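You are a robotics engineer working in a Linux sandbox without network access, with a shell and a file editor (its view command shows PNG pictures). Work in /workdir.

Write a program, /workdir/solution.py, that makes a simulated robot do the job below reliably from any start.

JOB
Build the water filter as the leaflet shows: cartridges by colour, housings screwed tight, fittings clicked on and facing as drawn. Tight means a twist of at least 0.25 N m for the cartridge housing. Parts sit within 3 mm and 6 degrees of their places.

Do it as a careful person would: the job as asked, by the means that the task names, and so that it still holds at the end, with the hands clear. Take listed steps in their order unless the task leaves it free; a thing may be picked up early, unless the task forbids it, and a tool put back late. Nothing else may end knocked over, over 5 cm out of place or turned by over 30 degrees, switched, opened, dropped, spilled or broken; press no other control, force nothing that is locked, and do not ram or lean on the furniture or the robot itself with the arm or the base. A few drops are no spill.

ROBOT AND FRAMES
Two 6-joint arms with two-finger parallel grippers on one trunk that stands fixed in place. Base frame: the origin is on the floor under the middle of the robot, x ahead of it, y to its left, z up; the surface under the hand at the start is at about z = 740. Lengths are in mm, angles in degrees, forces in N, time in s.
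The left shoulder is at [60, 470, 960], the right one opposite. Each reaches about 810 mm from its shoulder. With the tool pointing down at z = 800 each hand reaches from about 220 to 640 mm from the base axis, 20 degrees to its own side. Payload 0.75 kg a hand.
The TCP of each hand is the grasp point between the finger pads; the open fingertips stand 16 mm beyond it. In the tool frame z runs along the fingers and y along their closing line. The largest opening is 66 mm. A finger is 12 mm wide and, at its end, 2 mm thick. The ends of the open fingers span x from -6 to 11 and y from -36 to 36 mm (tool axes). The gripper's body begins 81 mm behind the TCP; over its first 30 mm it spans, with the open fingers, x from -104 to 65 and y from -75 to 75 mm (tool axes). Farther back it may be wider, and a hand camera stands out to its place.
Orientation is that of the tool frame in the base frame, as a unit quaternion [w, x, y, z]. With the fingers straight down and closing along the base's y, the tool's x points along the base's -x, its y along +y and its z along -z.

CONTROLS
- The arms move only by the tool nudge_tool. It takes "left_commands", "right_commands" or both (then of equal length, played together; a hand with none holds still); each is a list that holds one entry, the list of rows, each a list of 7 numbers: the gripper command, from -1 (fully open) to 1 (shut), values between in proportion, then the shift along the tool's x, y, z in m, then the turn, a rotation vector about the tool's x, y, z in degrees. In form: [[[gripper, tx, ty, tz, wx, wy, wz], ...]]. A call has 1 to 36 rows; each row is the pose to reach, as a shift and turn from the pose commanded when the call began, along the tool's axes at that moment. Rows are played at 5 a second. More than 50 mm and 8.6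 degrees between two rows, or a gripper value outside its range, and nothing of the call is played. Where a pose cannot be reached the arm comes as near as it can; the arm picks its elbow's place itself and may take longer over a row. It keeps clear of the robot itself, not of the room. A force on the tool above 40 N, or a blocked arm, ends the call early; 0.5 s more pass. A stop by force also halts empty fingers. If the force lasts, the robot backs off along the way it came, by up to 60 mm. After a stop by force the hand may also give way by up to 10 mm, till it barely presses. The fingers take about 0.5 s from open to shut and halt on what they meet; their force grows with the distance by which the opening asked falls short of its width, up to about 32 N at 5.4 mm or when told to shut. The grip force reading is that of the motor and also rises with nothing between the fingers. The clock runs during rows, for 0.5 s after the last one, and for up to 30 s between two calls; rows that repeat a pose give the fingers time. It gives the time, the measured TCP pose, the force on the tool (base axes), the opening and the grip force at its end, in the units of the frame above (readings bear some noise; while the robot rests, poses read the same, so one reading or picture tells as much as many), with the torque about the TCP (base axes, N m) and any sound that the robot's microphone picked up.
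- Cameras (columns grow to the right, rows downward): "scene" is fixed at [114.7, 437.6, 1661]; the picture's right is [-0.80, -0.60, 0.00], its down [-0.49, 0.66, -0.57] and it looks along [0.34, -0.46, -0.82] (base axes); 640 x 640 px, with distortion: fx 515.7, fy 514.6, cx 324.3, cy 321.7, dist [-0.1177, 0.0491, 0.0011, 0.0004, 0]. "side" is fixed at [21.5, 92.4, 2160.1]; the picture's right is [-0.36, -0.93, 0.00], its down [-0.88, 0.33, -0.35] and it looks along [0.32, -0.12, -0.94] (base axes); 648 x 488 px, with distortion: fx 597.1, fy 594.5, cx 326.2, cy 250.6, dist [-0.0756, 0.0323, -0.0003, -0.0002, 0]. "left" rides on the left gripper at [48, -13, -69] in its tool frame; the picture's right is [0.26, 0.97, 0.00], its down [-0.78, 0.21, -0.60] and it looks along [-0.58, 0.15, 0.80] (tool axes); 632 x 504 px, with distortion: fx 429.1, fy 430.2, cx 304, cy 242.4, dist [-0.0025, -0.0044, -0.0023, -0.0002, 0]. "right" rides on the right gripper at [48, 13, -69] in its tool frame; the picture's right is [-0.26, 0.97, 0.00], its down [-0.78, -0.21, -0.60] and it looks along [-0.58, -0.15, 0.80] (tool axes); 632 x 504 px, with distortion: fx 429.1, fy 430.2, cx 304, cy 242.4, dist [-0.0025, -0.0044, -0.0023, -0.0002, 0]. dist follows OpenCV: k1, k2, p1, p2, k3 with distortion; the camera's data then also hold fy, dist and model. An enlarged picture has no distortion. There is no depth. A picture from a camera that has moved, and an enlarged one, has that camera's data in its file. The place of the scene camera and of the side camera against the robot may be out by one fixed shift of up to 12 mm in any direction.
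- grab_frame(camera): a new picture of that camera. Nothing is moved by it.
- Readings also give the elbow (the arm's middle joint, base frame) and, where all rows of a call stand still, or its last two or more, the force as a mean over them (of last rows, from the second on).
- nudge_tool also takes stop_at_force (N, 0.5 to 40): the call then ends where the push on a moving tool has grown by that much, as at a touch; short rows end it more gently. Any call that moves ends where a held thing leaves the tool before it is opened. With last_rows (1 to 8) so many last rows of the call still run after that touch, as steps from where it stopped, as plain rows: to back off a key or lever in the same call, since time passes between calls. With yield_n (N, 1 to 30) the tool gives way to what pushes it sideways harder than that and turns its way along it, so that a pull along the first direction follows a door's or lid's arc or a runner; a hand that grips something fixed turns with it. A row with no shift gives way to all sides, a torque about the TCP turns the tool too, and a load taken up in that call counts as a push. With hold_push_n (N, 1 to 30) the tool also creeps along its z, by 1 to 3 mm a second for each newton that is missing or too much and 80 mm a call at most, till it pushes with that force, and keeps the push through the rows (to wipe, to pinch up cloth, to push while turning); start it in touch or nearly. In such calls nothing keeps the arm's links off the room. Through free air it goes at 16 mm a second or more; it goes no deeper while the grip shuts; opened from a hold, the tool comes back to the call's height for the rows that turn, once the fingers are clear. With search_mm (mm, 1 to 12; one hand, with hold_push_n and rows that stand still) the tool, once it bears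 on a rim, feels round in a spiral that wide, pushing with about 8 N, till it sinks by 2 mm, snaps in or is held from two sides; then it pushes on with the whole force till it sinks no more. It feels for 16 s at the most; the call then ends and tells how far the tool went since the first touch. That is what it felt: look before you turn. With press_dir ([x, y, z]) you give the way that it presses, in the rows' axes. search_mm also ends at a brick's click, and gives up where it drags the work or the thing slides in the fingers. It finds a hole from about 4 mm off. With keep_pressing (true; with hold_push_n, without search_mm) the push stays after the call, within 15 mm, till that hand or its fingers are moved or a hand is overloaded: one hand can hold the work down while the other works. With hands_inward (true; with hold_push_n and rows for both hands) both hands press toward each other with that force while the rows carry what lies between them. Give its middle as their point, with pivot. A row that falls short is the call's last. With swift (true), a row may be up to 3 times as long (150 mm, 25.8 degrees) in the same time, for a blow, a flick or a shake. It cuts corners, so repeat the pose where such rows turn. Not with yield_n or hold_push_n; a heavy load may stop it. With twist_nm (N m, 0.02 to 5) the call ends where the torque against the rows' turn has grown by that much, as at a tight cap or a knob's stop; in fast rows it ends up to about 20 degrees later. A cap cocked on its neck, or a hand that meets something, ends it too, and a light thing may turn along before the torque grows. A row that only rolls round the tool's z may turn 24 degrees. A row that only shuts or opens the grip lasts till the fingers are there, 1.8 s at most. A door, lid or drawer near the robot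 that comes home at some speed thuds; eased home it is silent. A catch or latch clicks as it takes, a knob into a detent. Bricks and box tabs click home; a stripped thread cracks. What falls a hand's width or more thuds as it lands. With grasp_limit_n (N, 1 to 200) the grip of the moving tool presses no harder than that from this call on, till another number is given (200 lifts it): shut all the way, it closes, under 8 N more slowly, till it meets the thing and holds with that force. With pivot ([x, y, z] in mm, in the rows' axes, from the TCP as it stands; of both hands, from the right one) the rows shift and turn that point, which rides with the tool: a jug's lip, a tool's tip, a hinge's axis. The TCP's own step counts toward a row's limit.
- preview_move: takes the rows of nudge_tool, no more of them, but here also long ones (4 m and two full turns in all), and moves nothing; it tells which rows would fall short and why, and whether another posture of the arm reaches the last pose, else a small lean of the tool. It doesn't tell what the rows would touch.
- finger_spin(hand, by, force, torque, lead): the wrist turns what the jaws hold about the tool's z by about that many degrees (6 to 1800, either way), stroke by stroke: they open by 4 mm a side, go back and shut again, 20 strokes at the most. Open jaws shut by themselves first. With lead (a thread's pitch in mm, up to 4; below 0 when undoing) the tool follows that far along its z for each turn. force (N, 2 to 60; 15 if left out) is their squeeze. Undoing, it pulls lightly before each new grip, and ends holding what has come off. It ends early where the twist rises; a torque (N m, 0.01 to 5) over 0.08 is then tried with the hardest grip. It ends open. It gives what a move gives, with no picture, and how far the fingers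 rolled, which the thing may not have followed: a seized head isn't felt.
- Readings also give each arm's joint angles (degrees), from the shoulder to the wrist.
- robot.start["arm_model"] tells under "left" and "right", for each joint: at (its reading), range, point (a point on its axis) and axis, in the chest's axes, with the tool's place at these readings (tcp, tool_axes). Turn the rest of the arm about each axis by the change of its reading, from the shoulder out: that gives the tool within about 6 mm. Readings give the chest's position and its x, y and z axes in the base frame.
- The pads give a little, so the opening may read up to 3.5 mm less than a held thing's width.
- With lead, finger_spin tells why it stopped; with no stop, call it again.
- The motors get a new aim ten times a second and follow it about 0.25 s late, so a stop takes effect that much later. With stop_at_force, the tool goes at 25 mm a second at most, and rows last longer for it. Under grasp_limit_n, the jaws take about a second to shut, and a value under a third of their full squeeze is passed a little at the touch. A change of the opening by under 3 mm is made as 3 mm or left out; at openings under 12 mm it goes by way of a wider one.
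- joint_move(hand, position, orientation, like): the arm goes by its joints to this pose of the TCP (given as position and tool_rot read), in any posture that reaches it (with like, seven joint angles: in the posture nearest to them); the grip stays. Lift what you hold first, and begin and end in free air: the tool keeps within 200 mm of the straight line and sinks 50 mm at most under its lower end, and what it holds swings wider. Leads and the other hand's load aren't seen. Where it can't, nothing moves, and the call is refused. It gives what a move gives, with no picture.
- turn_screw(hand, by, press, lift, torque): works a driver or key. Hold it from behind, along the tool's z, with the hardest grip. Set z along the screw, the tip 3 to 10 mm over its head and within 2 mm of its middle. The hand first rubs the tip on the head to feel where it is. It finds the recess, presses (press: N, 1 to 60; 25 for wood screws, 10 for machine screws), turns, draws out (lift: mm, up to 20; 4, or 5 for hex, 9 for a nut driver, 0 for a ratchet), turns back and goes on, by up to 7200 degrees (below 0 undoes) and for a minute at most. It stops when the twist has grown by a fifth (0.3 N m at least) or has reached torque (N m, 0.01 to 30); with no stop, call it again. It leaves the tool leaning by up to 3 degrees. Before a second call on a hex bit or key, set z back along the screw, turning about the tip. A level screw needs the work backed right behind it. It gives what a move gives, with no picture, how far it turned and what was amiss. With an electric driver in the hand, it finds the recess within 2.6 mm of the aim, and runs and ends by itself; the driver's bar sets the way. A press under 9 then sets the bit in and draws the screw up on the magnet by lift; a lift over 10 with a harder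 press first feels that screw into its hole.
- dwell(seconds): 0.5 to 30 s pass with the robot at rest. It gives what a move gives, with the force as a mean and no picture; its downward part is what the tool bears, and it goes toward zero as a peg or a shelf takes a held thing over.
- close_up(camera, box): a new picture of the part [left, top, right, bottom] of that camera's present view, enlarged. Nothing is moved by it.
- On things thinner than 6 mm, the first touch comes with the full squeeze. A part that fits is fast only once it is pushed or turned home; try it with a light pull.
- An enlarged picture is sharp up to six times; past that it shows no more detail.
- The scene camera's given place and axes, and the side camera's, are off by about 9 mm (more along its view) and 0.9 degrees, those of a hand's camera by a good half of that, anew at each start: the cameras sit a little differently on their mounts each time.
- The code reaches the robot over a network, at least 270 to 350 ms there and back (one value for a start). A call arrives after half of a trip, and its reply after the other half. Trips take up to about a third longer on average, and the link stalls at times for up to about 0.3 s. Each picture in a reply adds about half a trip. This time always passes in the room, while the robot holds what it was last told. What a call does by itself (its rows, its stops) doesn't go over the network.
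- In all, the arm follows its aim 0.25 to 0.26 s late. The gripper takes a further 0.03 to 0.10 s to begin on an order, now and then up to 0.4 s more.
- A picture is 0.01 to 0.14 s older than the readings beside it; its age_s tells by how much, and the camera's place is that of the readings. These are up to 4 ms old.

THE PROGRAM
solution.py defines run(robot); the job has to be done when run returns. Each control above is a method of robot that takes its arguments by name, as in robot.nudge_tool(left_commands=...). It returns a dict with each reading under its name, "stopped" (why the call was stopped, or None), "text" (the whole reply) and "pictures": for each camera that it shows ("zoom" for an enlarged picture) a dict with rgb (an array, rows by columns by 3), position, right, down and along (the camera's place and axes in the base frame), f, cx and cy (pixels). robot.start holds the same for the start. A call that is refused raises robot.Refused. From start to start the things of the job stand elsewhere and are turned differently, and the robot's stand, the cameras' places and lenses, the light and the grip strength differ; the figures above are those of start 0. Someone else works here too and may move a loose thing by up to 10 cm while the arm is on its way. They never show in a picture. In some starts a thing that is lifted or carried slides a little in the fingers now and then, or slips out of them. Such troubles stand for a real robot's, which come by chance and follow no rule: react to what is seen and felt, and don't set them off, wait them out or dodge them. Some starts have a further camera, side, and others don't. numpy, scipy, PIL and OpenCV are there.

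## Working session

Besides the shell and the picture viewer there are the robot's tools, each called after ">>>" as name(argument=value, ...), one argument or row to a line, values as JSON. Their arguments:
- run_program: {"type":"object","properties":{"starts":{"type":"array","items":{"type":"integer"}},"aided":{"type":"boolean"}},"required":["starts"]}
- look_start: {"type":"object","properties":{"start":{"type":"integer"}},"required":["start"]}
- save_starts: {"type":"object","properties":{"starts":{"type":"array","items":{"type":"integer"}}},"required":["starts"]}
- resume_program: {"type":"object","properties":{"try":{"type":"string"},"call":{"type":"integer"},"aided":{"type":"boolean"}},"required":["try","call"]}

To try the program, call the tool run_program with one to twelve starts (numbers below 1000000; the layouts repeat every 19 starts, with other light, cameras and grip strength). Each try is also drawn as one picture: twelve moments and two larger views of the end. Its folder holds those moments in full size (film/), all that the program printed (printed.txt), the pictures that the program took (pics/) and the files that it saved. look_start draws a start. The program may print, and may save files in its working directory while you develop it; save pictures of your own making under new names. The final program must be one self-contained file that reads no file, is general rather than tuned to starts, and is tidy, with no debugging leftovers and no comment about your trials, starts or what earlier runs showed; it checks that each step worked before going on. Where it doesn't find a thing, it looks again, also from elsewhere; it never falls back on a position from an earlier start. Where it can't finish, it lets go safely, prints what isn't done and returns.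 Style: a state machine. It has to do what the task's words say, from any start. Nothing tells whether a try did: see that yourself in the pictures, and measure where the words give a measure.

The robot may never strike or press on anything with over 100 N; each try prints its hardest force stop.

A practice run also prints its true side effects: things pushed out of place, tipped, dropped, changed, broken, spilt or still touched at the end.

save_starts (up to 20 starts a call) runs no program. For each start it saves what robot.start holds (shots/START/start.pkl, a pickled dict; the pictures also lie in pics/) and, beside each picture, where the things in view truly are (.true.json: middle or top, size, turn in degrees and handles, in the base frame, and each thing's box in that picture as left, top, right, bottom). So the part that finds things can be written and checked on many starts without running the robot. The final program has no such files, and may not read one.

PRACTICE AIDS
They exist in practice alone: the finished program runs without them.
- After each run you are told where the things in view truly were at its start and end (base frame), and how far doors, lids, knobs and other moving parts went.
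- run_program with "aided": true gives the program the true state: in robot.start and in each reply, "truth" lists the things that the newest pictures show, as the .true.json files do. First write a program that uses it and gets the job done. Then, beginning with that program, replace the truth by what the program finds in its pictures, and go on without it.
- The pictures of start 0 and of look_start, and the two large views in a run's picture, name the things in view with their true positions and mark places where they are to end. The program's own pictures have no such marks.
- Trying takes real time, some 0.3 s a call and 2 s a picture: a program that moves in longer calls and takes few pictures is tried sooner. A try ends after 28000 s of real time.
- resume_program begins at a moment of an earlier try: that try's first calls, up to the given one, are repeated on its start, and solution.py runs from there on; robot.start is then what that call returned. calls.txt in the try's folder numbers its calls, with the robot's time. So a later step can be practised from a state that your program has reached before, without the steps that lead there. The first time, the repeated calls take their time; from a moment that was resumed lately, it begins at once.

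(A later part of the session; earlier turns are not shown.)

```bash
cd /workdir; cat src/a_geometry.py src/b_shapes.py src/c_parts.py
```

```text
"""Builds the water filter of the leaflet with two arms.

Lengths are in mm and angles in degrees. A pose is a 4 x 4 matrix.
"""
import re
from contextlib import suppress
from functools import lru_cache
from itertools import product

import cv2
import numpy as np
from scipy.optimize import least_squares
from scipy.spatial import ConvexHull
from scipy.spatial.transform import Rotation

TABLE = 740.0
X, Y, Z = np.eye(3)
HANDS = ("left", "right")


# ---------------------------------------------------------------- geometry

def norm(v):
    return np.linalg.norm(v, axis=-1)


def unit(v):
    v = np.asarray(v, float)
    return v / (norm(v)[..., None] + 1e-12)


def dot(a, b):
    return (a * b).sum(-1)


def angle(a, b):
    return np.degrees(np.arccos(np.clip(dot(unit(a), unit(b)), -1, 1)))


def wrap(degrees):
    return (degrees + 180) % 360 - 180


def rot(vector):
    """Rotation matrix of a rotation vector."""
    return Rotation.from_rotvec(np.radians(vector)).as_matrix()


def rot_vector(R):
    return np.degrees(Rotation.from_matrix(R[..., :3, :3]).as_rotvec())


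def about(axis, degrees):
    """Rotation matrices about axis 0, 1 or 2."""
    a = np.radians(degrees)
    i, j = (axis + 1) % 3, (axis + 2) % 3
    R = np.zeros(np.shape(a) + (3, 3))
    R[..., axis, axis] = 1
    R[..., i, i] = R[..., j, j] = np.cos(a)
    R[..., j, i] = np.sin(a)
    R[..., i, j] = -np.sin(a)
    return R


def round_z(*headings):
    """Level directions."""
    return about(2, np.array(headings or range(0, 180, 15)))[..., 0]


def round_y(*slopes):
    return about(1, np.array(slopes, float))[..., 0]


def pose(p=(0, 0, 0), R=np.eye(3)):
    T = np.zeros(np.broadcast_shapes(np.shape(p)[:-1], np.shape(R)[:-2]) + (4, 4))
    T[..., :3, :3], T[..., :3, 3], T[..., 3, 3] = R, p, 1
    return T


def inverse(T):
    R = np.swapaxes(T[..., :3, :3], -1, -2)
    return pose(-(R @ T[..., :3, 3:])[..., 0], R)


def apply(T, points):
    points = np.asarray(points, float)
    if points.ndim == 1:
        return T[..., :3, :3] @ points + T[..., :3, 3]
    return points @ np.swapaxes(T[..., :3, :3], -1, -2) + T[..., None, :3, 3]


def shifted(T, shift):
    return pose(shift) @ T


def moved(T, step, centre):
    """T shifted by step[:3] and turned by step[3:] about a point, in world axes."""
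    R = rot(step[3:])
    return pose(centre + step[:3] - R @ centre, R) @ T


def difference(A, B, point=(0, 0, 0)):
    """The shift of a body point and the turn that lead from pose A to pose B."""
    turn = B[..., :3, :3] @ np.swapaxes(A[..., :3, :3], -1, -2)
    return np.concatenate([apply(B, point) - apply(A, point), rot_vector(turn)], -1)


def align(a, b):
    """The smallest rotation that takes direction a to direction b."""
    axis = np.cross(a, b)
    if norm(axis) < 1e-9:
        axis = np.cross(a, [0.3, 0.5, 0.8])
    return rot(unit(axis) * angle(a, b))


def levelled(T, height):
    """Pose T stood upright at a height."""
    return pose(np.r_[T[:2, 3], height], align(T[:3, 2], Z) @ T[:3, :3])


def heading(v):
    return np.degrees(np.arctan2(v[..., 1], v[..., 0]))


# ---------------------------------------------------------------- kinematics

SHOULDER = {"left": np.array([60.0, 470, 960]), "right": np.array([60.0, -470, 960])}
MIRROR = {"left": np.array([-1, 1, 1, -1, 1, -1]), "right": np.ones(6)}
UPPER_ARM, FOREARM, HAND_LENGTH = np.hypot(300, 60), 300.0, 199.8
ELBOW_SET = np.degrees(np.arctan2(60, 300))
FLANGE = about(1, 90.0)
JOINT_RANGE = np.array([[-115, 115], [-80, 69.8], [30, 152], [-160, 160], [6, 123], [-171, 171]])
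JOINT_LIMITS = JOINT_RANGE + np.outer([3, 0, 3.5, 3, 2.5, 3], [-1, 1])


def chain(hand, q):
    """Tool pose, elbow, wrist and the six joint axes for joint angles q."""
    q = np.asarray(q, float) * MIRROR[hand]
    waist = about(2, q[..., 0])
    elbow = SHOULDER[hand] + (waist @ about(1, q[..., 1] + ELBOW_SET))[..., 2] * UPPER_ARM
    forearm = waist @ about(1, q[..., 1] + q[..., 2] - 90)
    wrist = elbow + forearm[..., 0] * FOREARM
    rolled = forearm @ about(0, q[..., 3])
    R = rolled @ about(1, q[..., 4]) @ about(0, q[..., 5]) @ FLANGE
    axes = np.stack([waist[..., 2], waist[..., 1], waist[..., 1],
                     forearm[..., 0], rolled[..., 1], R[..., 2]], -2)
    return pose(wrist + R[..., 2] * HAND_LENGTH, R), elbow, wrist, axes * MIRROR[hand][:, None]


def forward(hand, q):
    return chain(hand, q)[0]


def jacobian(hand, q):
    """Tool shift and turn for each degree of each joint."""
    T, elbow, wrist, axes = chain(hand, q)
    points = np.array([SHOULDER[hand]] * 2 + [elbow] + [wrist] * 3)
    return np.hstack([np.radians(np.cross(axes, T[:3, 3] - points)), axes]).T


def joints_for(hand, T):
    """Elbow-up joint angles for tool poses; NaN where the arm is too short."""
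    w = T[..., :3, 3] - T[..., :3, 2] * HAND_LENGTH - SHOULDER[hand]
    span, out = norm(w), norm(w[..., :2])
    cosine = (UPPER_ARM ** 2 + span ** 2 - FOREARM ** 2) / (2 * UPPER_ARM * span)
    upper = np.arctan2(out, w[..., 2]) - np.arccos(np.where(abs(cosine) <= 1, cosine, np.nan))
    pitch = np.degrees(np.arctan2(UPPER_ARM * np.cos(upper) - w[..., 2], out - UPPER_ARM * np.sin(upper)))
    lift = np.degrees(upper) - ELBOW_SET
    M = about(1, -pitch) @ about(2, -heading(w)) @ T[..., :3, :3] @ FLANGE.T
    wrist = np.degrees([np.arctan2(M[..., 1, 0], -M[..., 2, 0]), np.arccos(np.clip(M[..., 0, 0], -1, 1)),
                        np.arctan2(M[..., 0, 1], M[..., 0, 2])])
    return np.stack([heading(w), lift, pitch + 90 - lift, *wrist], -1) * MIRROR[hand]


def joint_margin(q):
    """How far the joints are from the ends of their working range."""
    margin = np.minimum(q - JOINT_RANGE[:, 0], JOINT_RANGE[:, 1] - q).min(-1)
    return np.nan_to_num(margin, nan=-99.0)


# ---------------------------------------------------------------- colours

# A tint is log(red / green), log(blue / green) and log brightness, all against the wood of the table.
# A colour is a band between two tints: its ends, its half width and its range of brightness.
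TINTS = {
    "any": (0, 0, 0, 0.1, 9, -9, 9),
    "pale": (-0.15, 0.16, 0, -0.04, 0.1, -0.7, 9),
    "wood": (-0.07, 0.07, 0.04, -0.09, 0.09, -0.7, 0.5),
    "dark": (0, 0, 0, 0.1, 9, -9, -0.5),
    "red": (0.5, 0.22, 1.6, 0.25, 0.27, -9, 9),
    "green": (-0.48, -0.02, -0.6, -0.5, 0.22, -9, 9),
    "blue": (-0.38, 0.52, -1.0, 1.0, 0.16, -9, 9),
    "yellow": (-0.12, -0.33, 0.08, -1.3, 0.16, -0.9, 9),
    "brass": (0.0, -0.3, 0.15, -1.0, 0.17, -9, 9),
    "orange": (0.25, -0.35, 0.45, -1.0, 0.17, -9, 9),
    "white": (-0.23, 0.33, -0.15, 0.22, 0.1, 0.1, 9),
    "dial": (-0.2, 0.3, -0.02, 0.04, 0.1, 0.1, 9),
    "grey": (-0.23, 0.33, -0.16, 0.25, 0.1, -1.3, 0.25),
    "black": (-0.2, 0.3, 0.0, 0.03, 0.13, -9, -0.5),
    "glass": (-0.2, 0.26, -0.5, 0.6, 0.1, -1.2, 0.3),
    "chrome": (-0.22, 0.32, -0.09, 0.14, 0.08, -1.3, 9),
}
COLOURS = list(TINTS)
BURNT = 247
BANDS = np.array(list(TINTS.values()), np.float32)


def tint(rgb):
    red, green, blue = np.moveaxis(np.log(rgb + np.float32(6)), -1, 0)
    return np.stack([red - green, blue - green, (red + green + blue) / 3], -1)


def likeness(tints, colour):
    """How well tints match a colour, given by its number: from 0 to 1."""
    u0, v0, u1, v1, width, low, high = np.moveaxis(BANDS[colour], -1, 0)
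    u, v, level = tints[..., 0] - u0, tints[..., 1] - v0, tints[..., 2]
    du, dv = u1 - u0, v1 - v0
    t = np.clip((u * du + v * dv) / (du * du + dv * dv), 0, 1)
    off = ((u - t * du) ** 2 + (v - t * dv) ** 2) / width ** 2
    return np.clip(np.minimum(level - low, high - level) * 4 + 0.5, 0, 1) / (1 + off ** 3)


# ---------------------------------------------------------------- shapes

class Cylinder:
    """A solid or hollow cylinder along the z of its frame."""

    def __init__(self, frame, radius, low, high, bore=0.0):
        self.into = inverse(frame @ pose(Z * (low + high) / 2))
        self.radius, self.half, self.bore = radius, (high - low) / 2, bore
        self.points = self.surface(9.0)

    def distance(self, points):
        p = apply(self.into, points)
        out = np.hypot(p[..., 0], p[..., 1])
        a, b = np.maximum(out - self.radius, self.bore - out if self.bore else -99), abs(p[..., 2]) - self.half
        return np.hypot(np.maximum(a, 0), np.maximum(b, 0)) + np.minimum(np.maximum(a, b), 0)

    def crossing(self, points, eye, grow):
        """At which share of the way from each point to the eye the solid ends; 0 if it is not in the way."""
        p = apply(self.into, points)
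        d = apply(self.into, eye) - p + 1e-7
        a, b = dot(d[:, :2], d[:, :2]), dot(p[:, :2], d[:, :2])
        square = b * b - a * (dot(p[:, :2], p[:, :2]) - (self.radius + grow) ** 2)
        root = np.sqrt(np.maximum(square, 0))
        ends = (np.array([[-1], [1]]) * (self.half + grow) - p[:, 2]) / d[:, 2]
        enter = np.maximum(np.maximum((-b - root) / a, ends.min(0)), 0)
        leave = np.minimum(np.minimum((-b + root) / a, ends.max(0)), 1)
        hit = (square > 0) & (enter < leave)
        if self.bore:
            widest = np.maximum(*(norm(p[:, :2] + d[:, :2] * t[:, None]) for t in (enter, leave)))
            hit &= widest > self.bore - grow
        return leave * hit

    def surface(self, spacing, depth=0.0):
        count = max(6, int(2 * np.pi * self.radius / spacing))
        ring = about(2, np.arange(count) * 360 / count)[..., 0] * (self.radius - depth)
        half = max(self.half - depth / 2, 0)
        points = [ring + Z * z for z in np.linspace(-half, half, int(2 * half / spacing) + 2)]
        if not self.bore:
            points += [ring[::2] * 0.55 + Z * z for z in (-half, half)]
        return apply(inverse(self.into), np.vstack(points))


class Hull:
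    """The convex hull of some corners."""

    def __init__(self, corners):
        self.corners = np.array(corners, float)
        self.planes = np.unique(ConvexHull(self.corners).equations.round(5), axis=0)
        self.points = self.surface(9.0)

    @classmethod
    def box(cls, xs, ys, zs):
        return cls([(x, y, z) for x in xs for y in ys for z in zs])

    def distance(self, points):
        return (points @ self.planes[:, :3].T + self.planes[:, 3]).max(-1)

    def crossing(self, points, eye, grow):
        height = points @ self.planes[:, :3].T + self.planes[:, 3] - grow
        rate = (eye - points) @ self.planes[:, :3].T + 1e-7
        enter = np.where(rate < 0, -height / rate, 0).max(1)
        leave = np.where(rate > 0, -height / rate, 1).min(1)
        return leave * (np.maximum(enter, 0) < np.minimum(leave, 1))

    def surface(self, spacing):
        points = []
        for i, a in enumerate(self.corners):
            for b in self.corners[:i]:
                points.append(np.linspace(a, b, int(norm(a - b) / spacing) + 2))
        points = np.vstack(points)
        points = points[self.distance(points) > -0.5]
        order = np.argsort(norm(points[:, None] - self.corners).min(1), kind="stable")
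        first = np.unique(np.floor(points[order] / spacing), axis=0, return_index=True)[1]
        return points[order][first]


class Shape:
    """A rigid thing: edges and coloured marks by which it is seen, and solids that hide and collide."""

    def __init__(self, spacing=3.0, solids=()):
        self.spacing = spacing
        self.solids, self._rims, self._limbs, self._marks = list(solids), [], [], []

    def _count(self, length, least):
        return max(least, int(length / self.spacing))

    def mark(self, points, colour):
        """Points on or just under the surface that show a colour."""
        self._marks.append(np.c_[points, np.full(len(points), COLOURS.index(colour))])
        return self

    def rim(self, points, along, faces, outward, colour, crease, convex=True):
        """Edge points between two faces; a crease shows even where it is no outline."""
        columns = [points, along, *faces, outward, [COLOURS.index(colour), crease, convex]]
        self._rims.append(np.stack([np.broadcast_to(c, points.shape) for c in columns], 1))

    def limb(self, a, b, radii, colour, facing=np.zeros(3)):
        """The two outlines of a cone from a to b, where they face the given way; those of glass count for little."""
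        length = norm(b - a)
        count = self._count(length / (4 if colour == "glass" else 1), 1)
        t = (np.arange(count)[:, None] + 0.5) / count
        slope = (radii[0] - radii[1]) / np.hypot(length, radii[0] - radii[1])
        for side in (1, -1):
            data = np.hstack([radii[0] + t * (radii[1] - radii[0]), t * 0 + slope, t * 0 + side])
            columns = [a + t * (b - a), unit(b - a), facing, data, [COLOURS.index(colour)] * 3]
            self._limbs.append(np.stack([np.broadcast_to(c, data.shape) for c in columns], 1))

    def lathe(self, profile, colour, frame=np.eye(4), creases=(), bore=0.0):
        """A turned body; the profile is (radius, height) from below, round the outside, to above."""
        profile = np.array(profile, float)
        steps = np.diff(profile, axis=0)
        normals = unit(np.c_[steps[:, 1], -steps[:, 0]])
        axis = frame[:3, 2]
        for i, (radius, height) in enumerate(profile[1:-1], 1):
            count = self._count(2 * np.pi * round(radius), 14)
            out = about(2, 5 + np.arange(count) * 360 / count)[..., 0] @ frame[:3, :3].T
            faces = [out * n[0] + axis * n[1] for n in normals[i - 1:i + 1]]
            convex = steps[i - 1, 0] * steps[i, 1] > steps[i - 1, 1] * steps[i, 0]
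            self.rim(apply(frame, Z * height) + out * radius, np.cross(axis, out), faces,
                     faces[0] + faces[1] if convex else axis * normals[i - 1:i + 1, 1].sum(), colour, i in creases, convex)
        for a, b in zip(profile, profile[1:]):
            if b[1] - a[1] > 1.6:
                self.limb(apply(frame, Z * a[1]), apply(frame, Z * b[1]), (a[0], b[0]), colour)
                self.solids.append(Cylinder(frame, (a[0] + b[0]) / 2, a[1], b[1], bore))
                self.mark(self.solids[-1].surface(self.spacing * 2, 2.8), colour)
        return self

    def tube(self, path, radius, colour):
        path = np.array(path, float)
        for a, b in zip(path, path[1:]):
            self.limb(a, b, (radius, radius), colour)
            self.solids.append(Cylinder(pose(a, align(Z, b - a)), radius, 0, norm(b - a)))
            self.mark(np.linspace(a, b, int(norm(b - a) / 1.5)), colour)
        return self

    def patch(self, corners, colour):
        """A flat marking, its corners anticlockwise."""
        corners = np.array(corners, float)
        up = unit(np.cross(corners[1] - corners[0], corners[2] - corners[1]))
        for a, b in zip(corners, np.roll(corners, -1, 0)):
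            count = self._count(norm(b - a), 3)
            points = a + (np.arange(count)[:, None] + 1) / (count + 1) * (b - a)
            self.rim(points, unit(b - a), (up, up), np.cross(unit(b - a), up), colour, True)
            self.mark(points + 5 * np.cross(up, unit(b - a)), colour)
        return self

    def block(self, xs, ys, zs, colour):
        """A box with the four edges of its top."""
        corners = np.array([(xs[i], ys[j], zs[1]) for i, j in ((0, 0), (1, 0), (1, 1), (0, 1))], float)
        for a, b in zip(corners, np.roll(corners, -1, 0)):
            out = np.cross(unit(b - a), Z)
            points = np.linspace(a, b, self._count(norm(b - a), 3) + 2)[1:-1]
            self.rim(points, unit(b - a), (Z, out), Z + out, colour, True)
        self.solids.append(Hull.box(xs, ys, zs))
        return self

    def finish(self):
        self.rims = np.concatenate(self._rims or [np.zeros((0, 6, 3))]).transpose(1, 0, 2)
        self.limbs = np.concatenate(self._limbs or [np.zeros((0, 5, 3))]).transpose(1, 0, 2)
        self.marks = np.concatenate(self._marks or [np.zeros((0, 4))])
        self.cloud = np.vstack([solid.points for solid in self.solids])
        self.centre = (self.cloud.min(0) + self.cloud.max(0)) / 2
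        self.size = norm(self.cloud - self.centre).max()
        return self

    def bottom(self, T):
        return apply(T, self.cloud)[:, 2].min()

    def lowered(self, T, floor):
        """Pose T shifted up or down till the shape rests on a level."""
        return shifted(T, Z * (floor - self.bottom(T)))

    def distance(self, points):
        return np.min([solid.distance(points) for solid in self.solids], 0)

    def crossing(self, points, eye, grow):
        return np.max([solid.crossing(points, eye, grow) for solid in self.solids], 0)

    def hides(self, points, eye, grow):
        return self.crossing(points, eye, grow) > 0

    def edges(self, eye):
        """All edge samples: place, tangent, outward, colour, and whether the eye sees them."""
        points, along, first, second, outward, flags = self.rims
        front = [dot(eye - points, face) > 0 for face in (first, second)]
        shown = ((front[0] != front[1]) & (flags[:, 2] > 0)) | (front[0] & front[1] & (flags[:, 1] > 0))
        middle, axis, facing, data, colour = self.limbs
        radius, slope, side = data.T[..., None]
        level = dot(eye - middle, axis)[:, None]
        toward = eye - middle - axis * level
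        flat = np.sqrt(1 - slope ** 2)
        cosine = (radius - slope * level / flat) / (norm(toward)[:, None] + 1e-9)
        sine = np.sqrt(np.maximum(1 - cosine ** 2, 0))
        out = unit(toward) * cosine + np.cross(axis, unit(toward)) * sine * side
        points = np.vstack([points, middle + out * radius])
        shown = np.r_[shown, (sine[:, 0] > 0) & (dot(out, facing) >= 0)]
        shown[shown] = ~self.hides(points[shown], eye, -0.4)
        return (points, np.vstack([along, axis * flat - out * slope]),
                np.vstack([outward, out * flat + axis * slope]),
                np.r_[flags[:, 0], colour[:, 0]].astype(int), shown)


# ---------------------------------------------------------------- the kit

DECK = 30.0
STATIONS = {"sediment": -84.0, "carbon": 0.0, "resin": 84.0}
WRAPS = {"sediment": "pale", "carbon": "black", "resin": "orange"}
INLET, GAUGE_PIN, TAP_PIN, CAP_PIN = (-152, 30), (-152, -30), (152, 30), (152, -30)


def pin(radius, low, high, bevel=0.8):
    return [(0, low), (radius, low), (radius, high - bevel), (radius - bevel, high), (0, high)]


def base_shape():
    shape = Shape(4.0)
    for name, x in STATIONS.items():
        shape.lathe(pin(21.2, 0, 14.6), "grey", pose([x, 0, DECK]))
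        shape.lathe(pin(6.27, 14.6, 30.8, 1.2), "grey", pose([x, 0, DECK]))
        shape.patch([(x + a, b, DECK + 0.2) for a, b in ((-20.1, -50), (20.1, -50), (20.1, -35.8), (-20.1, -35.8))],
                    WRAPS[name])
    shape.lathe(pin(6.8, 0, 15.8), "brass", pose([*GAUGE_PIN, DECK]))
    shape.lathe(pin(10.35, 0, 14.8)[:-1] + [(6.15, 14.8), (6.15, 10)], "grey", pose([*INLET, DECK]), [4])
    for place in (TAP_PIN, CAP_PIN):
        shape.lathe(pin(6.8, 0, 23.8), "grey", pose([*place, DECK]))
    for out, half, length in ((X, 179.6, 48), (-X, 179.6, 48), (Y, 57.6, 170), (-Y, 57.6, 170)):
        middle, along = out * (half - 5.3) + Z * (DECK - 5.3), np.cross(Z, out) * length
        shape.limb(middle - along, middle + along, (5.3, 5.3), "white", facing=out + Z * 0.8)
    shape.mark([(x, y, DECK) for x in range(-170, 171, 20) for y in (-29, 30, 46) if abs(x) < 135 or y > 40], "white")
    shape.solids.append(Hull([(x * (180 - cut), y * (58 - cut), z) for x in (1, -1) for y in (1, -1)
                              for cut, z in ((0.5, 0), (0.5, DECK - 5.5), (5.5, DECK))]))
    return shape.finish()


def cartridge_shape(colour):
    return (Shape().lathe([(6.8, 4), (6.8, 0), (17.4, 0), (18, 0.6), (18, 4.7), (0, 4.7)], "white", creases=[1])
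            .lathe([(17.9, 4.7), (17.9, 80.1)], colour)
            .lathe([(0, 80.1), (18, 80.1), (18, 84.2), (17.4, 84.8), (6.8, 84.8), (6.8, 81)], "white", creases=[4])
            .finish())


def housing_shape():
    return (Shape(4.0).lathe([(21.6, 3), (21.6, 0), (26.9, 0), (27.7, 0.8), (27.7, 14), (0, 14)], "blue", creases=[1])
            .lathe([(27.7, 14), (25.3, 14), (25.3, 15)], "blue", creases=[1]).lathe([(25.3, 14), (25.3, 91.6)], "glass")
            .lathe([(25.3, 90.6), (25.3, 91.6), (27.5, 91.6)], "blue", creases=[1])
            .lathe([(0, 91.6), (27.5, 91.6), (27.5, 106.9), (26, 110.4), (16, 112.2), (0, 113.2)], "blue").finish())


def gauge_shape():
    dial = pose([0, 0, 45], about(0, -90))
    return (Shape(2.5).lathe([(7.3, 3), (7.3, 0), (12.5, 0), (13, 0.5), (13, 17.2), (11.3, 17.2), (6.1, 27.5)],
                             "brass", creases=[1])
            .lathe([(0, -8), (20.9, -8), (20.9, 6.2), (19, 8.1), (0, 8.1)], "black", dial)
            .patch(apply(dial, round_z(*range(360, 0, -24)) * 19 - Z * 8.1), "dial").finish())


def elbow_shape():
    nozzle = pose([0, 0, 34], about(1, -90))
    return (Shape(2.0).lathe([(10.9, 3), (10.9, 0), (15, 0), (15.5, 0.5), (15.5, 37.7), (11.5, 43.9), (0, 43.9)],
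                             "grey", creases=[1])
            .lathe([(8, 13), (8, 28), (0, 28)], "grey", nozzle)
            .lathe([(0, 28.1), (6.8, 28.1), (6.8, 31.8), (3.4, 31.8), (3.4, 29)], "blue", nozzle, [1, 3]).finish())


def faucet_shape():
    path = [(0, 32.6), (0, 96), (1.2, 103.1), (5.5, 112), (13.5, 119.9), (24.8, 124.4), (33, 124.8), (44, 124.8),
            (54.7, 123), (62.4, 114.9), (65, 107), (65, 84.6)]
    return (Shape().lathe([(7.2, 3), (7.2, 0), (15.3, 0), (15.8, 0.5), (15.8, 28), (5.3, 32.6)], "chrome", creases=[1])
            .tube([(x, 0, z) for x, z in path], 5.3, "chrome")
            .lathe([(5.3, -1), (5.3, 0), (0, 0)], "chrome", pose([65, 0, 84.6], about(0, 180))).finish())


def leaflet_shape():
    card = [(0, 210, 0), (0, -210, 0), (150, -210, 268), (150, 210, 268)]
    shape = Shape(12.0).patch(card, "white")
    shape.solids.append(Hull(card + [(193, y, 0) for y in (210, -210)]))
    return shape.finish()


def rack_shape():
    shape = Shape(5.0).block((-70, 70), (-105, 105), (0, 16), "any")
    for y in (-75, -25, 25, 75):
        shape.lathe([(9, 16.1), (6.7, 16.1), (6.7, 14)], "any", pose([-45, y, 0]), [1])
        shape.mark([(-45, y, 16)], "dark")
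    for y in (-68, 0, 68):
        shape.mark(about(2, np.arange(0, 360, 45))[..., 0] * 25 + [22.5, y, 27], "red")
    shape.solids.append(Hull.box((12, 33), (-102, 102), (16, 24)))
    return shape.finish()


SHAPES = {
    "leaflet": leaflet_shape(),
    "rack": rack_shape(),
    "base": base_shape(),
    **{name: cartridge_shape(colour) for name, colour in WRAPS.items()},
    "housing": housing_shape(),
    "gauge": gauge_shape(),
    "elbow": elbow_shape(),
    "faucet": faucet_shape(),
    "seal": Shape().lathe([(21.9, 1), (21.9, 0), (27.7, 0), (27.7, 4.6), (21.9, 4.6), (21.9, 0), (23, 0)],
                          "red", bore=21.9).finish(),
    "plug": Shape(2.0).lathe([(0, 0), (5.6, 0), (6.2, 0.6), (6.2, 9.8), (11.4, 9.8), (11.4, 18.9), (10.4, 19.9),
                              (0, 19.9)], "green").finish(),
    "strainer": Shape(2.0).lathe([(0, 0), (5.2, 0), (5.8, 0.6), (5.8, 13.3)], "any")
    .lathe([(0, 13.3), (9.8, 13.3), (9.8, 21.4), (9.3, 21.9), (4.8, 21.9), (4.8, 17)], "yellow", creases=[4]).finish(),
    "cap": Shape(2.5).lathe([(7.3, 3), (7.3, 0), (14.5, 0), (14.5, 21.3), (11, 24.8), (0, 24.8)],
                            "blue", creases=[1]).finish(),
    "collar": Shape(2.5).lathe([(7.3, 4), (7.3, 0), (17.8, 0), (17.4, 9), (7.3, 9), (7.3, 5)],
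                               "chrome", creases=[1, 2, 3, 4], bore=7.3).finish(),
    "stand": Shape().lathe([(0, 0), (35, 0), (35, 10.4), (6.7, 10.4), (6.7, 24.7), (0, 24.7)],
                           "chrome", creases=[2]).finish(),
}

ROUND = {*STATIONS, "housing", "seal", "plug", "strainer", "cap", "collar", "stand"}
FACING = {"gauge", "elbow", "faucet"}
CLICKING = FACING | {"cap"}
COUNTS = {"seal": 3, "plug": 3, "housing": 3, "collar": 2}


def resting(kind, tilt=0.0, roll=0.0, height=0.0):
    """The pose, over the origin, of a thing that rests tipped so far on a top of that height."""
    T = pose(R=about(1, tilt) @ about(2, roll))
    return SHAPES[kind].lowered(shifted(T, -apply(T, SHAPES[kind].centre)), height)


# The ways in which a thing can rest: upright first, then as (tilt, roll).
TIPPED = {
    **{name: [(90, 0)] for name in STATIONS},
    "housing": [(90, 0), (180, 0)],
    "plug": [(90, 0), (62, 0), (180, 0)],
    "strainer": [(72, 0), (90, 0), (180, 0)],
    "cap": [(90, 0), (180, 0)],
    "gauge": [(96.2, 90), (96.2, -90)],
    "elbow": [(90, 105.8), (90, -105.8), (180, 0)],
    "faucet": [(96.4, 90), (96.4, -90)],
}
RESTS = {kind: [resting(kind, *way) for way in [(0, 0), *TIPPED.get(kind, [])]] for kind in SHAPES}
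ON_STAND, STAND_PIN = pose(Z * 10.4), 14.3
LEANING = pose(Z * 1.8, about(1, 4.5))

OPEN = 66.0
TIP = np.array([3.0, 0, 16])
FINGER = np.array([(x, y, z) for z, xs, ys in (
    (16.3, (-1, 8), (0, 2)), (-30, (-17, 21), (4,)), (-30, (-9, 13), (25,)), (-47, (-24, 28), (5.5,)),
    (-47, (-20, 24), (28.5,)), (-73, (-24, 28), (8, 28.5))) for x in xs for y in ys])


@lru_cache(None)
def fingers_shape(width):
    return Shape(solids=[Hull((FINGER + Y * width / 2) * [1, sign, 1]) for sign in (1, -1)]).finish()


@lru_cache(None)
def hand_shape(hand, width):
    side = 13 if hand == "right" else -13
    return Shape(solids=fingers_shape(width).solids + [
        Hull.box((-25, 24), (-76, 76), (-100, -73)),
        Hull([(x, side + y, z) for x, z in ((56, -66), (38, -79), (68, -83), (51, -96)) for y in (-13, 13)]),
        Hull.box((-40, 55), (-24, 24), (-135, -95)),
        Hull.box((-104, -40), (-26, 26), (-140, -95)),
        Cylinder(np.eye(4), 38, -220, -135)]).finish()
```

```bash
cd /workdir; cat src/d_vision.py src/e_search.py
```

```text
# ---------------------------------------------------------------- vision

def wood_tint(rgb, guess=None):
    """The tint of the table in a picture: near a guess, or else that of the warmest large area."""
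    pixels = rgb[::8, ::8].reshape(-1, 3)
    tints = tint(pixels)
    lit = tints[:, 2] > min(4, np.median(tints[:, 2]))
    if guess is None:
        order = np.argsort(tints[lit, 0] - tints[lit, 1])
        guess = np.median(tints[lit][order[int(0.72 * len(order)):int(0.94 * len(order))]], 0)
    for _ in range(2):
        near = lit & (pixels[:, 0] < BURNT) & (norm(tints[:, :2] - guess[:2]) < 0.08)
        guess = np.median(tints[near], 0) if near.mean() > 0.05 else guess
    return guess


class View:
    """A picture with the pose of its camera."""

    def __init__(self, picture, wood=None):
        self.rgb = np.ascontiguousarray(picture["rgb"], np.uint8)
        self.size = np.array(self.rgb.shape[1::-1])
        self.focal = np.array([picture["f"], picture.get("fy", picture["f"])], float)
        self.middle = np.array([picture["cx"], picture["cy"]], float)
        self.lens = np.array(picture.get("dist", np.zeros(5)), float)
        u, _, v = np.linalg.svd(np.array([picture["right"], picture["down"], picture["along"]]).T)
        self.pose = pose(picture["position"], u @ v)
        self.screens, self.far = [], False
        self.wood = wood_tint(self.rgb, wood)

    @property
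    def eye(self):
        return self.pose[:3, 3]

    def pixels(self, points):
        q = (points - self.eye) @ self.pose[:3, :3]
        x = q[..., :2] / np.maximum(q[..., 2:], 1e-2)
        if self.lens.any():
            k1, k2, p1, p2, k3 = self.lens
            r, a, b = np.minimum(dot(x, x), 2), x[..., 0], x[..., 1]
            x = x * (1 + r * (k1 + r * (k2 + r * k3)))[..., None] + np.stack(
                [2 * p1 * a * b + p2 * (r + 2 * a * a), p1 * (r + 2 * b * b) + 2 * p2 * a * b], -1)
        return x * self.focal + self.middle

    def rays(self, pixels):
        x = (np.asarray(pixels, float) - self.middle) / self.focal
        x = cv2.undistortPoints(x.reshape(-1, 1, 2), np.eye(3), self.lens)[:, 0]
        return np.c_[x, np.ones(len(x))] @ self.pose[:3, :3].T

    def on_level(self, pixels, height):
        rays = self.rays(pixels)
        return self.eye + rays * (height - self.eye[2]) / np.minimum(rays[:, 2:], -1e-3)

    def scale(self, point):
        """Pixels for each mm at a point."""
        return self.focal[0] / max((point - self.eye) @ self.pose[:3, 2], 10)

    def inside(self, pixels, border=4):
        return ((pixels >= border) & (pixels < self.size - 1 - border)).all(-1)

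    def hidden(self, points, others, grow=1.0):
        """Which points lie behind the other things, given as (shape, pose)."""
        hidden = np.zeros(len(points), bool)
        rays = unit(points - self.eye)
        for shape, T in [*others, *self.screens]:
            centre = apply(T, shape.centre) - self.eye
            near = ~hidden & (norm(np.cross(rays, centre)) < shape.size + 3)
            if near.any():
                into = inverse(T)
                start = points[near] - rays[near] * (grow + 1.5)
                hidden[near] = shape.hides(apply(into, start), apply(into, self.eye), grow)
        return hidden

    def sample(self, pixels):
        pixels = pixels.astype(np.float32)
        return cv2.remap(self.rgb, pixels[..., 0], pixels[..., 1], cv2.INTER_LINEAR,
                         borderMode=cv2.BORDER_REPLICATE).astype(np.float32)

    def tints(self, rgb):
        """The tints of pixels; an overexposed one is taken to lie between wood and white."""
        u, v, level = np.moveaxis(tint(rgb) - self.wood, -1, 0)
        v = np.where(rgb[..., 1] > BURNT, np.minimum(v, 0.3), v)
        return np.stack([np.where(rgb[..., 0] > BURNT, np.maximum(u, np.minimum(-0.7 * v, 0)), u), v, level], -1)

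    def likeness(self, rgb, colour):
        """How well pixels match a colour, in the light or in the shade; chrome may mirror anything."""
        tints = self.tints(rgb)
        match = np.maximum(likeness(tints, colour), 0.9 * likeness(tints + np.float32(Z * 0.6), colour))
        return np.maximum(match, 0.6 * (colour == COLOURS.index("chrome")))

    def shows(self, shape, T, others):
        """How well each mark of a shape that is in sight has its colour."""
        marks = shape.marks[~shape.hides(shape.marks[:, :3], apply(inverse(T), self.eye), -3.5)]
        points = apply(T, marks[:, :3])
        pixels = self.pixels(points)
        match = self.likeness(self.sample(pixels[None])[0], marks[:, 3].astype(int))
        return match[self.inside(pixels) & ~self.hidden(points, others)]


class Outline:
    """The edge samples of a shape at a pose that a view should show."""

    def __init__(self, view, shape, T, others=()):
        points, along, outward, colours, shown = shape.edges(apply(inverse(T), view.eye))
        index = np.flatnonzero(shown)
        self.whole = max(len(index), 1)
        points = apply(T, points[index])
        pixels = view.pixels(points)
        keep = view.inside(pixels)
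        keep[keep] = ~view.hidden(points[keep], others)
        self.index = index[keep]
        self.points, self.pixels, self.colours = points[keep], pixels[keep], colours[self.index]
        along, outward = (view.pixels(self.points + 0.05 * v[self.index] @ T[:3, :3].T) - self.pixels
                          for v in (along, outward))
        normals = unit(np.c_[along[:, 1], -along[:, 0]])
        self.normals = normals * np.where(dot(outward, normals) < 0, -1, 1)[:, None]
        self.view = view

    def __len__(self):
        return len(self.index)

    def measure(self, reach, depth):
        """Offset along each normal to the likeliest edge within reach, its contrast, and how well
        the colour fits at that depth within it."""
        steps = np.arange(-reach - depth, reach + 3, dtype=float)
        line = self.pixels[:, None] + self.normals[:, None] * steps[:, None]
        along = self.normals[:, None, ::-1] * [1.5, -1.5]
        profile = sum(self.view.sample(line + k * along) for k in (-1, 0, 1)) / 3
        colour = self.view.likeness(profile[:, :2 * reach + 1], self.colours[:, None])
        profile, steps = profile[:, depth - 2:], steps[depth:-2]
        slope = norm(profile[:, 2:] - profile[:, :-2]) * 160 / (profile[:, 1:-1].mean(2) + 40)
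        before, here, after = slope[:, :-2], slope[:, 1:-1], slope[:, 2:]
        peaks = here * (here >= after) * (here > before)
        best = (np.sqrt(np.minimum(peaks, 60)) * (0.4 + colour) * np.exp(-(steps / reach) ** 2)).argmax(1)
        pick = np.arange(len(best)), best
        bend = np.minimum(before[pick] - 2 * here[pick] + after[pick], -1e-6)
        return steps[best] + np.clip((before[pick] - after[pick]) / (2 * bend), -1, 1), peaks[pick], colour[pick]

    def gradient(self, centre):
        """Pixels along each normal for each mm and degree that the shape moves; from afar, distance doesn't show."""
        base = self.pixels
        shift = np.stack([dot(self.view.pixels(self.points + 0.01 * e) - base, self.normals) / 0.01
                          for e in np.eye(3)], 1)
        ray = unit(centre - self.view.eye) * self.view.far
        return np.hstack([shift - np.outer(shift @ ray, ray), np.radians(np.cross(self.points - centre, shift))])


class Fit:
    """A fitted pose, the share of edges that agree with it, and its information matrix."""

    def __init__(self, T, quality=0.0, seen=0.0, information=np.zeros((6, 6))):
        self.pose, self.quality, self.seen, self.information = T, quality, seen, information


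def fit_pose(views, shape, T, stiffness, others=(), reach=4.0, anchor=None, rounds=8, pivot=None):
    """Moves a shape onto the edges in the views; stiffness ties it, about a pivot, to the anchor pose.
    The outline may also swell a little, so that its size is not taken for its distance."""
    anchor, pivot = T if anchor is None else anchor, shape.centre if pivot is None else pivot
    stiffness = np.diag(np.r_[stiffness, 16] + 1e-3)
    fit = Fit(T)
    for share in np.minimum(np.geomspace(1.4, 0.15, rounds), 1):
        centre = apply(T, pivot)
        rows, whole = [], 0
        for view in views:
            outline = Outline(view, shape, T, others)
            whole += outline.whole
            if len(outline):
                scale = view.scale(apply(T, shape.centre))
                span = int(np.clip(reach * share * scale, 3, 30))
                fine = max(1.0, 0.3 * scale)
                sizes = np.tile([scale, max(span / 4, 0.8 * fine), fine], (len(outline), 1))
                rows.append(np.c_[outline.gradient(centre), sizes, *outline.measure(span, int(2.5 + 0.6 * scale))])
        if sum(map(len, rows)) < 10:
            return Fit(T)
        rows = np.vstack(rows)
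        J, (spread, fine, offset, contrast, colour) = rows[:, :7], rows[:, 7:].T
        pull = stiffness @ np.r_[difference(T, anchor, pivot), 0]
        step = np.zeros(7)
        for _ in range(4):
            weight = np.minimum(contrast / 20, 1) * (0.3 + 0.7 * colour) / 4 / (spread ** 2 + (offset - J @ step) ** 2)
            information = J.T @ (J * weight[:, None])
            step = np.linalg.solve(information + stiffness, J.T @ (weight * offset) + pull)
        T = moved(T, step[:6], centre)
        agree = (abs(offset - J @ step) < 1.2 * fine) & (contrast > 6)
        fit = Fit(T, (agree * (0.4 + 0.6 * colour)).mean(), len(rows) / whole, information[:6, :6])
    return fit


def best(fits):
    return max(fits, key=lambda fit: fit.quality)


class Evidence:
    """Maps of a shrunk view of where it has edges of each direction."""

    def __init__(self, view, zoom):
        self.view, self.zoom = view, zoom
        image = cv2.resize(view.rgb.astype(np.float32), None, fx=self.zoom, fy=self.zoom, interpolation=cv2.INTER_AREA)
        image = cv2.GaussianBlur(image, (0, 0), 0.6)
        self.height, self.width = image.shape[:2]
        gx, gy = (cv2.Sobel(image, cv2.CV_32F, *order) / 4 for order in ((1, 0), (0, 1)))
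        xx, xy, yy = dot(gx, gx), dot(gx, gy), dot(gy, gy)
        strength = np.minimum(np.sqrt(xx + yy) * 160 / (image.mean(2) + 40) / 30, 1)
        direction = np.arctan2(2 * xy, xx - yy)
        disc = cv2.getStructuringElement(cv2.MORPH_ELLIPSE, (5, 5))
        maps = [strength * np.maximum(np.cos(direction - k * np.pi / 6), 0) ** 3 for k in range(12)]
        self.edges = np.stack([cv2.dilate(np.uint8(m * 255), disc) for m in maps])

    def scores(self, shape, T, shifts, others=()):
        """How well the shape fits at pose T after each of the level shifts."""
        outline = Outline(self.view, shape, T, others)
        if len(outline) < 12:
            return np.zeros(len(shifts))
        pick = np.unique(np.linspace(0, len(outline) - 1, 90).astype(int))
        pixels, normals = outline.pixels[pick], outline.normals[pick]
        rates = np.stack([self.view.pixels(outline.points[pick] + e) - pixels for e in (X, Y)])
        at = ((pixels + np.tensordot(shifts, rates, 1) + 0.5) * self.zoom).astype(int)
        column, row = np.clip(at[..., 0], 0, self.width - 1), np.clip(at[..., 1], 0, self.height - 1)
        direction = np.round(heading(normals) / 15).astype(int) % 12
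        return self.edges[direction, row, column].mean(1) / 255 * np.sqrt(len(outline) / outline.whole)


evidence = lru_cache(12)(Evidence)


def grid(reach, spacing):
    steps = np.arange(-round(reach / spacing), round(reach / spacing) + 1) * spacing
    return np.stack(np.meshgrid(steps, steps), -1).reshape(-1, 2).astype(float)


def turned(T, degrees, point=(0, 0, 0)):
    """Pose T turned about the vertical through a point of its body."""
    return moved(T, np.r_[0, 0, 0, 0, 0, degrees], apply(T, point))


def search(views, shape, T, reach, turns=(0,), others=(), count=3):
    """The likeliest poses of a shape, shifted level and turned from T, best first."""
    scales = [view.scale(apply(T, shape.centre)) for view in views]
    maps = [evidence(view, 0.7 ** max(0, round(np.log(1.1 / scale) / np.log(0.7)))) for view, scale in zip(views, scales)]
    shifts = grid(reach, 2.5)
    poses = [turned(T, degrees, shape.centre) for degrees in turns]
    scores = np.array([sum(m.scores(shape, P, shifts, others) for m in maps) for P in poses])
    found = []
    for _ in range(count):
        turn, shift = np.unravel_index(scores.argmax(), scores.shape)
        found.append((scores[turn, shift], shifted(poses[turn], np.r_[shifts[shift], 0])))
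        scores[:, norm(shifts - shifts[shift]) < 8] = -1
    return found


CELL = 4.0
CORNER = np.array([160.0, -840.0])
PLACES = np.moveaxis(np.indices((190, 420)), 0, -1) * CELL + CORNER


def cells(points, split=1):
    """Indices into maps over the table, whose cells may be split."""
    return tuple(np.clip(((points[..., i] - CORNER[i]) * (split / CELL) + 0.5).astype(int), 0, PLACES.shape[i] * split - 1)
                 for i in (0, 1))


class Overhead:
    """Maps over the table of the colours that some views show at each height."""

    def __init__(self, views):
        self.views, self.tints, self.masks, self.weights, self.shown, self.maps = views, [], [], [], {}, {}
        for view in views:
            small = cv2.resize(view.rgb, None, fx=0.5, fy=0.5, interpolation=cv2.INTER_AREA)
            self.tints.append(view.tints(small))
            self.masks.append(np.full(small.shape[:2], 255, np.uint8))
            for shape, T in view.screens:
                self.blank(view, self.masks[-1], shape, T)
            rays = np.dstack([PLACES, np.full(PLACES.shape[:2], TABLE + 20)]) - view.eye
            ahead = dot(unit(rays), view.pose[:3, 2]) > 0.2
            self.weights.append(np.float32(ahead * np.minimum(-rays[..., 2] / norm(rays) / 0.8, 1) ** 3 / 255))

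    @staticmethod
    def blank(view, mask, shape, T):
        for solid in shape.solids:
            points = apply(T, solid.points)
            points = points[(points - view.eye) @ view.pose[:3, 2] > 5]
            if len(points):
                outline = cv2.convexHull(np.clip(view.pixels(points) / 2, -9999, 9999).astype(np.int32))
                cv2.fillConvexPoly(mask, outline, 0)
                cv2.polylines(mask, [outline], True, 0, 3)

    @staticmethod
    def sign_of(tints, colour):
        """How far tints speak for a colour; for chrome, all that is not wood does a little."""
        match = likeness(tints, colour)
        return (match + 1 - likeness(tints, COLOURS.index("wood"))) / 2 if COLOURS[colour] == "chrome" else match

    def explain(self, shape, T):
        """Leaves out the pixels of a thing that is known."""
        self.maps.clear()
        for view, mask in zip(self.views, self.masks):
            self.blank(view, mask, shape, T)

    def level(self, colour, height):
        """The share of the views that show the colour at each place of a level."""
        if colour not in self.shown:
            self.shown[colour] = [np.uint8(self.sign_of(tints, colour) * 255) for tints in self.tints]
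        if (colour, height) not in self.maps:
            votes, count = 0.0, 0.25
            for view, shown, mask, weight in zip(self.views, self.shown[colour], self.masks, self.weights):
                (fx, fy), (cx, cy) = view.focal / 2, view.middle / 2 - 0.25
                axes = np.c_[Y * CELL, X * CELL, np.r_[CORNER, height] - view.eye]
                warp = np.array([[fx, 0, cx], [0, fy, cy], [0, 0, 1]]) @ view.pose[:3, :3].T @ axes
                shown, mask = (cv2.warpPerspective(image, warp, weight.shape[::-1], flags=cv2.WARP_INVERSE_MAP | 1)
                               for image in (shown & mask, mask))
                votes, count = votes + shown * weight, count + mask * weight
            self.maps[colour, height] = votes / count
        return self.maps[colour, height]

    def table(self, on_it):
        """How far each place lies within the table top that bears a given point."""
        wood = np.uint8(self.level(COLOURS.index("wood"), TABLE) > 0.72)
        wood = cv2.morphologyEx(wood, cv2.MORPH_OPEN, np.ones((5, 5)))
        _, labels = cv2.connectedComponents(wood)
        near = labels[(norm(PLACES - on_it[:2]) < 420) & (labels > 0)]
        top = np.isin(labels, near).astype(np.uint8)
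        cv2.fillConvexPoly(top, cv2.convexHull(cv2.findNonZero(top)), 1)
        return cv2.distanceTransform(np.pad(top, 1), cv2.DIST_L2, 5)[1:-1, 1:-1] * CELL

    def candidates(self, kind, rest, count, free=True, floor=TABLE):
        """The likeliest poses of a thing that rests in a given way, as (score, pose)."""
        points, colours, weights = probes(kind, rest)
        plain = kind in ROUND and abs(RESTS[kind][rest][2, 2]) > 0.99
        yaws = np.arange(0, 360, 360 if plain else np.clip(350 // SHAPES[kind].size, 3, 15))
        size, pad = PLACES.shape[:2], int(norm(points[:, :2]).max() / CELL) + 2
        keys = list(zip(colours, (np.round((points[:, 2] + floor - TABLE) / 8) * 8 + TABLE)))
        levels = {key: np.pad(self.level(*key), pad) for key in set(keys)}
        scores = np.zeros((len(yaws), *size), np.float32)
        for score, yaw in zip(scores, yaws):
            offsets = np.round(points @ about(2, yaw).T / CELL).astype(int) + pad
            for (i, j, _), key, weight in zip(offsets, keys, weights):
                score += levels[key][i:i + size[0], j:j + size[1]] * weight
        scores *= free
        found, reach = [], int(min(0.6 * SHAPES[kind].size, 40) / CELL) + 1
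        for _ in range(count):
            turn, i, j = np.unravel_index(scores.argmax(), scores.shape)
            found.append((scores[turn, i, j],
                          pose(np.r_[PLACES[i, j], floor], about(2, yaws[turn])) @ RESTS[kind][rest]))
            scores[abs(wrap(yaws - yaws[turn])) < 70, max(i - reach, 0):i + reach, max(j - reach, 0):j + reach] = 0
        return found


@lru_cache(None)
def probes(kind, rest):
    """Points on a resting thing that should show their colour, and beside it that should not."""
    shape, T = SHAPES[kind], RESTS[kind][rest]
    chance = np.random.default_rng(0)
    marks = shape.marks[shape.marks[:, 3] > COLOURS.index("wood")]
    marks = marks[~shape.hides(marks[:, :3], apply(inverse(T), Z * 1e4), -3.5)]
    shares = {colour: np.sqrt((marks[:, 3] == colour).sum()) for colour in set(marks[:, 3])}
    rows = []
    for colour, share in shares.items():
        share /= sum(shares.values())
        points = apply(T, chance.permutation(marks[marks[:, 3] == colour, :3])[:int(3 + 30 * share)])
        rows += [(*point, colour, share / len(points)) for point in points]
    rows = np.array(rows)
    beside = np.repeat(rows, 24, 0)
    beside[:, :3] += about(2, chance.uniform(0, 360, len(beside)))[..., 0] * chance.uniform(8, 30, (len(beside), 1))
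    column = np.stack([np.c_[beside[:, :2], np.full(len(beside), z)] for z in np.linspace(0, rows[:, 2].max(), 12)])
    gap = shape.distance(apply(inverse(T), column)).min(0)
    beside = chance.permutation(beside[(gap > 5) & (gap < 14)])[:24]
    beside[:, 4] = -0.8 / max(len(beside), 1)
    rows = np.vstack([rows, beside])
    return rows[:, :3], rows[:, 3].astype(int), rows[:, 4].astype(np.float32)
```

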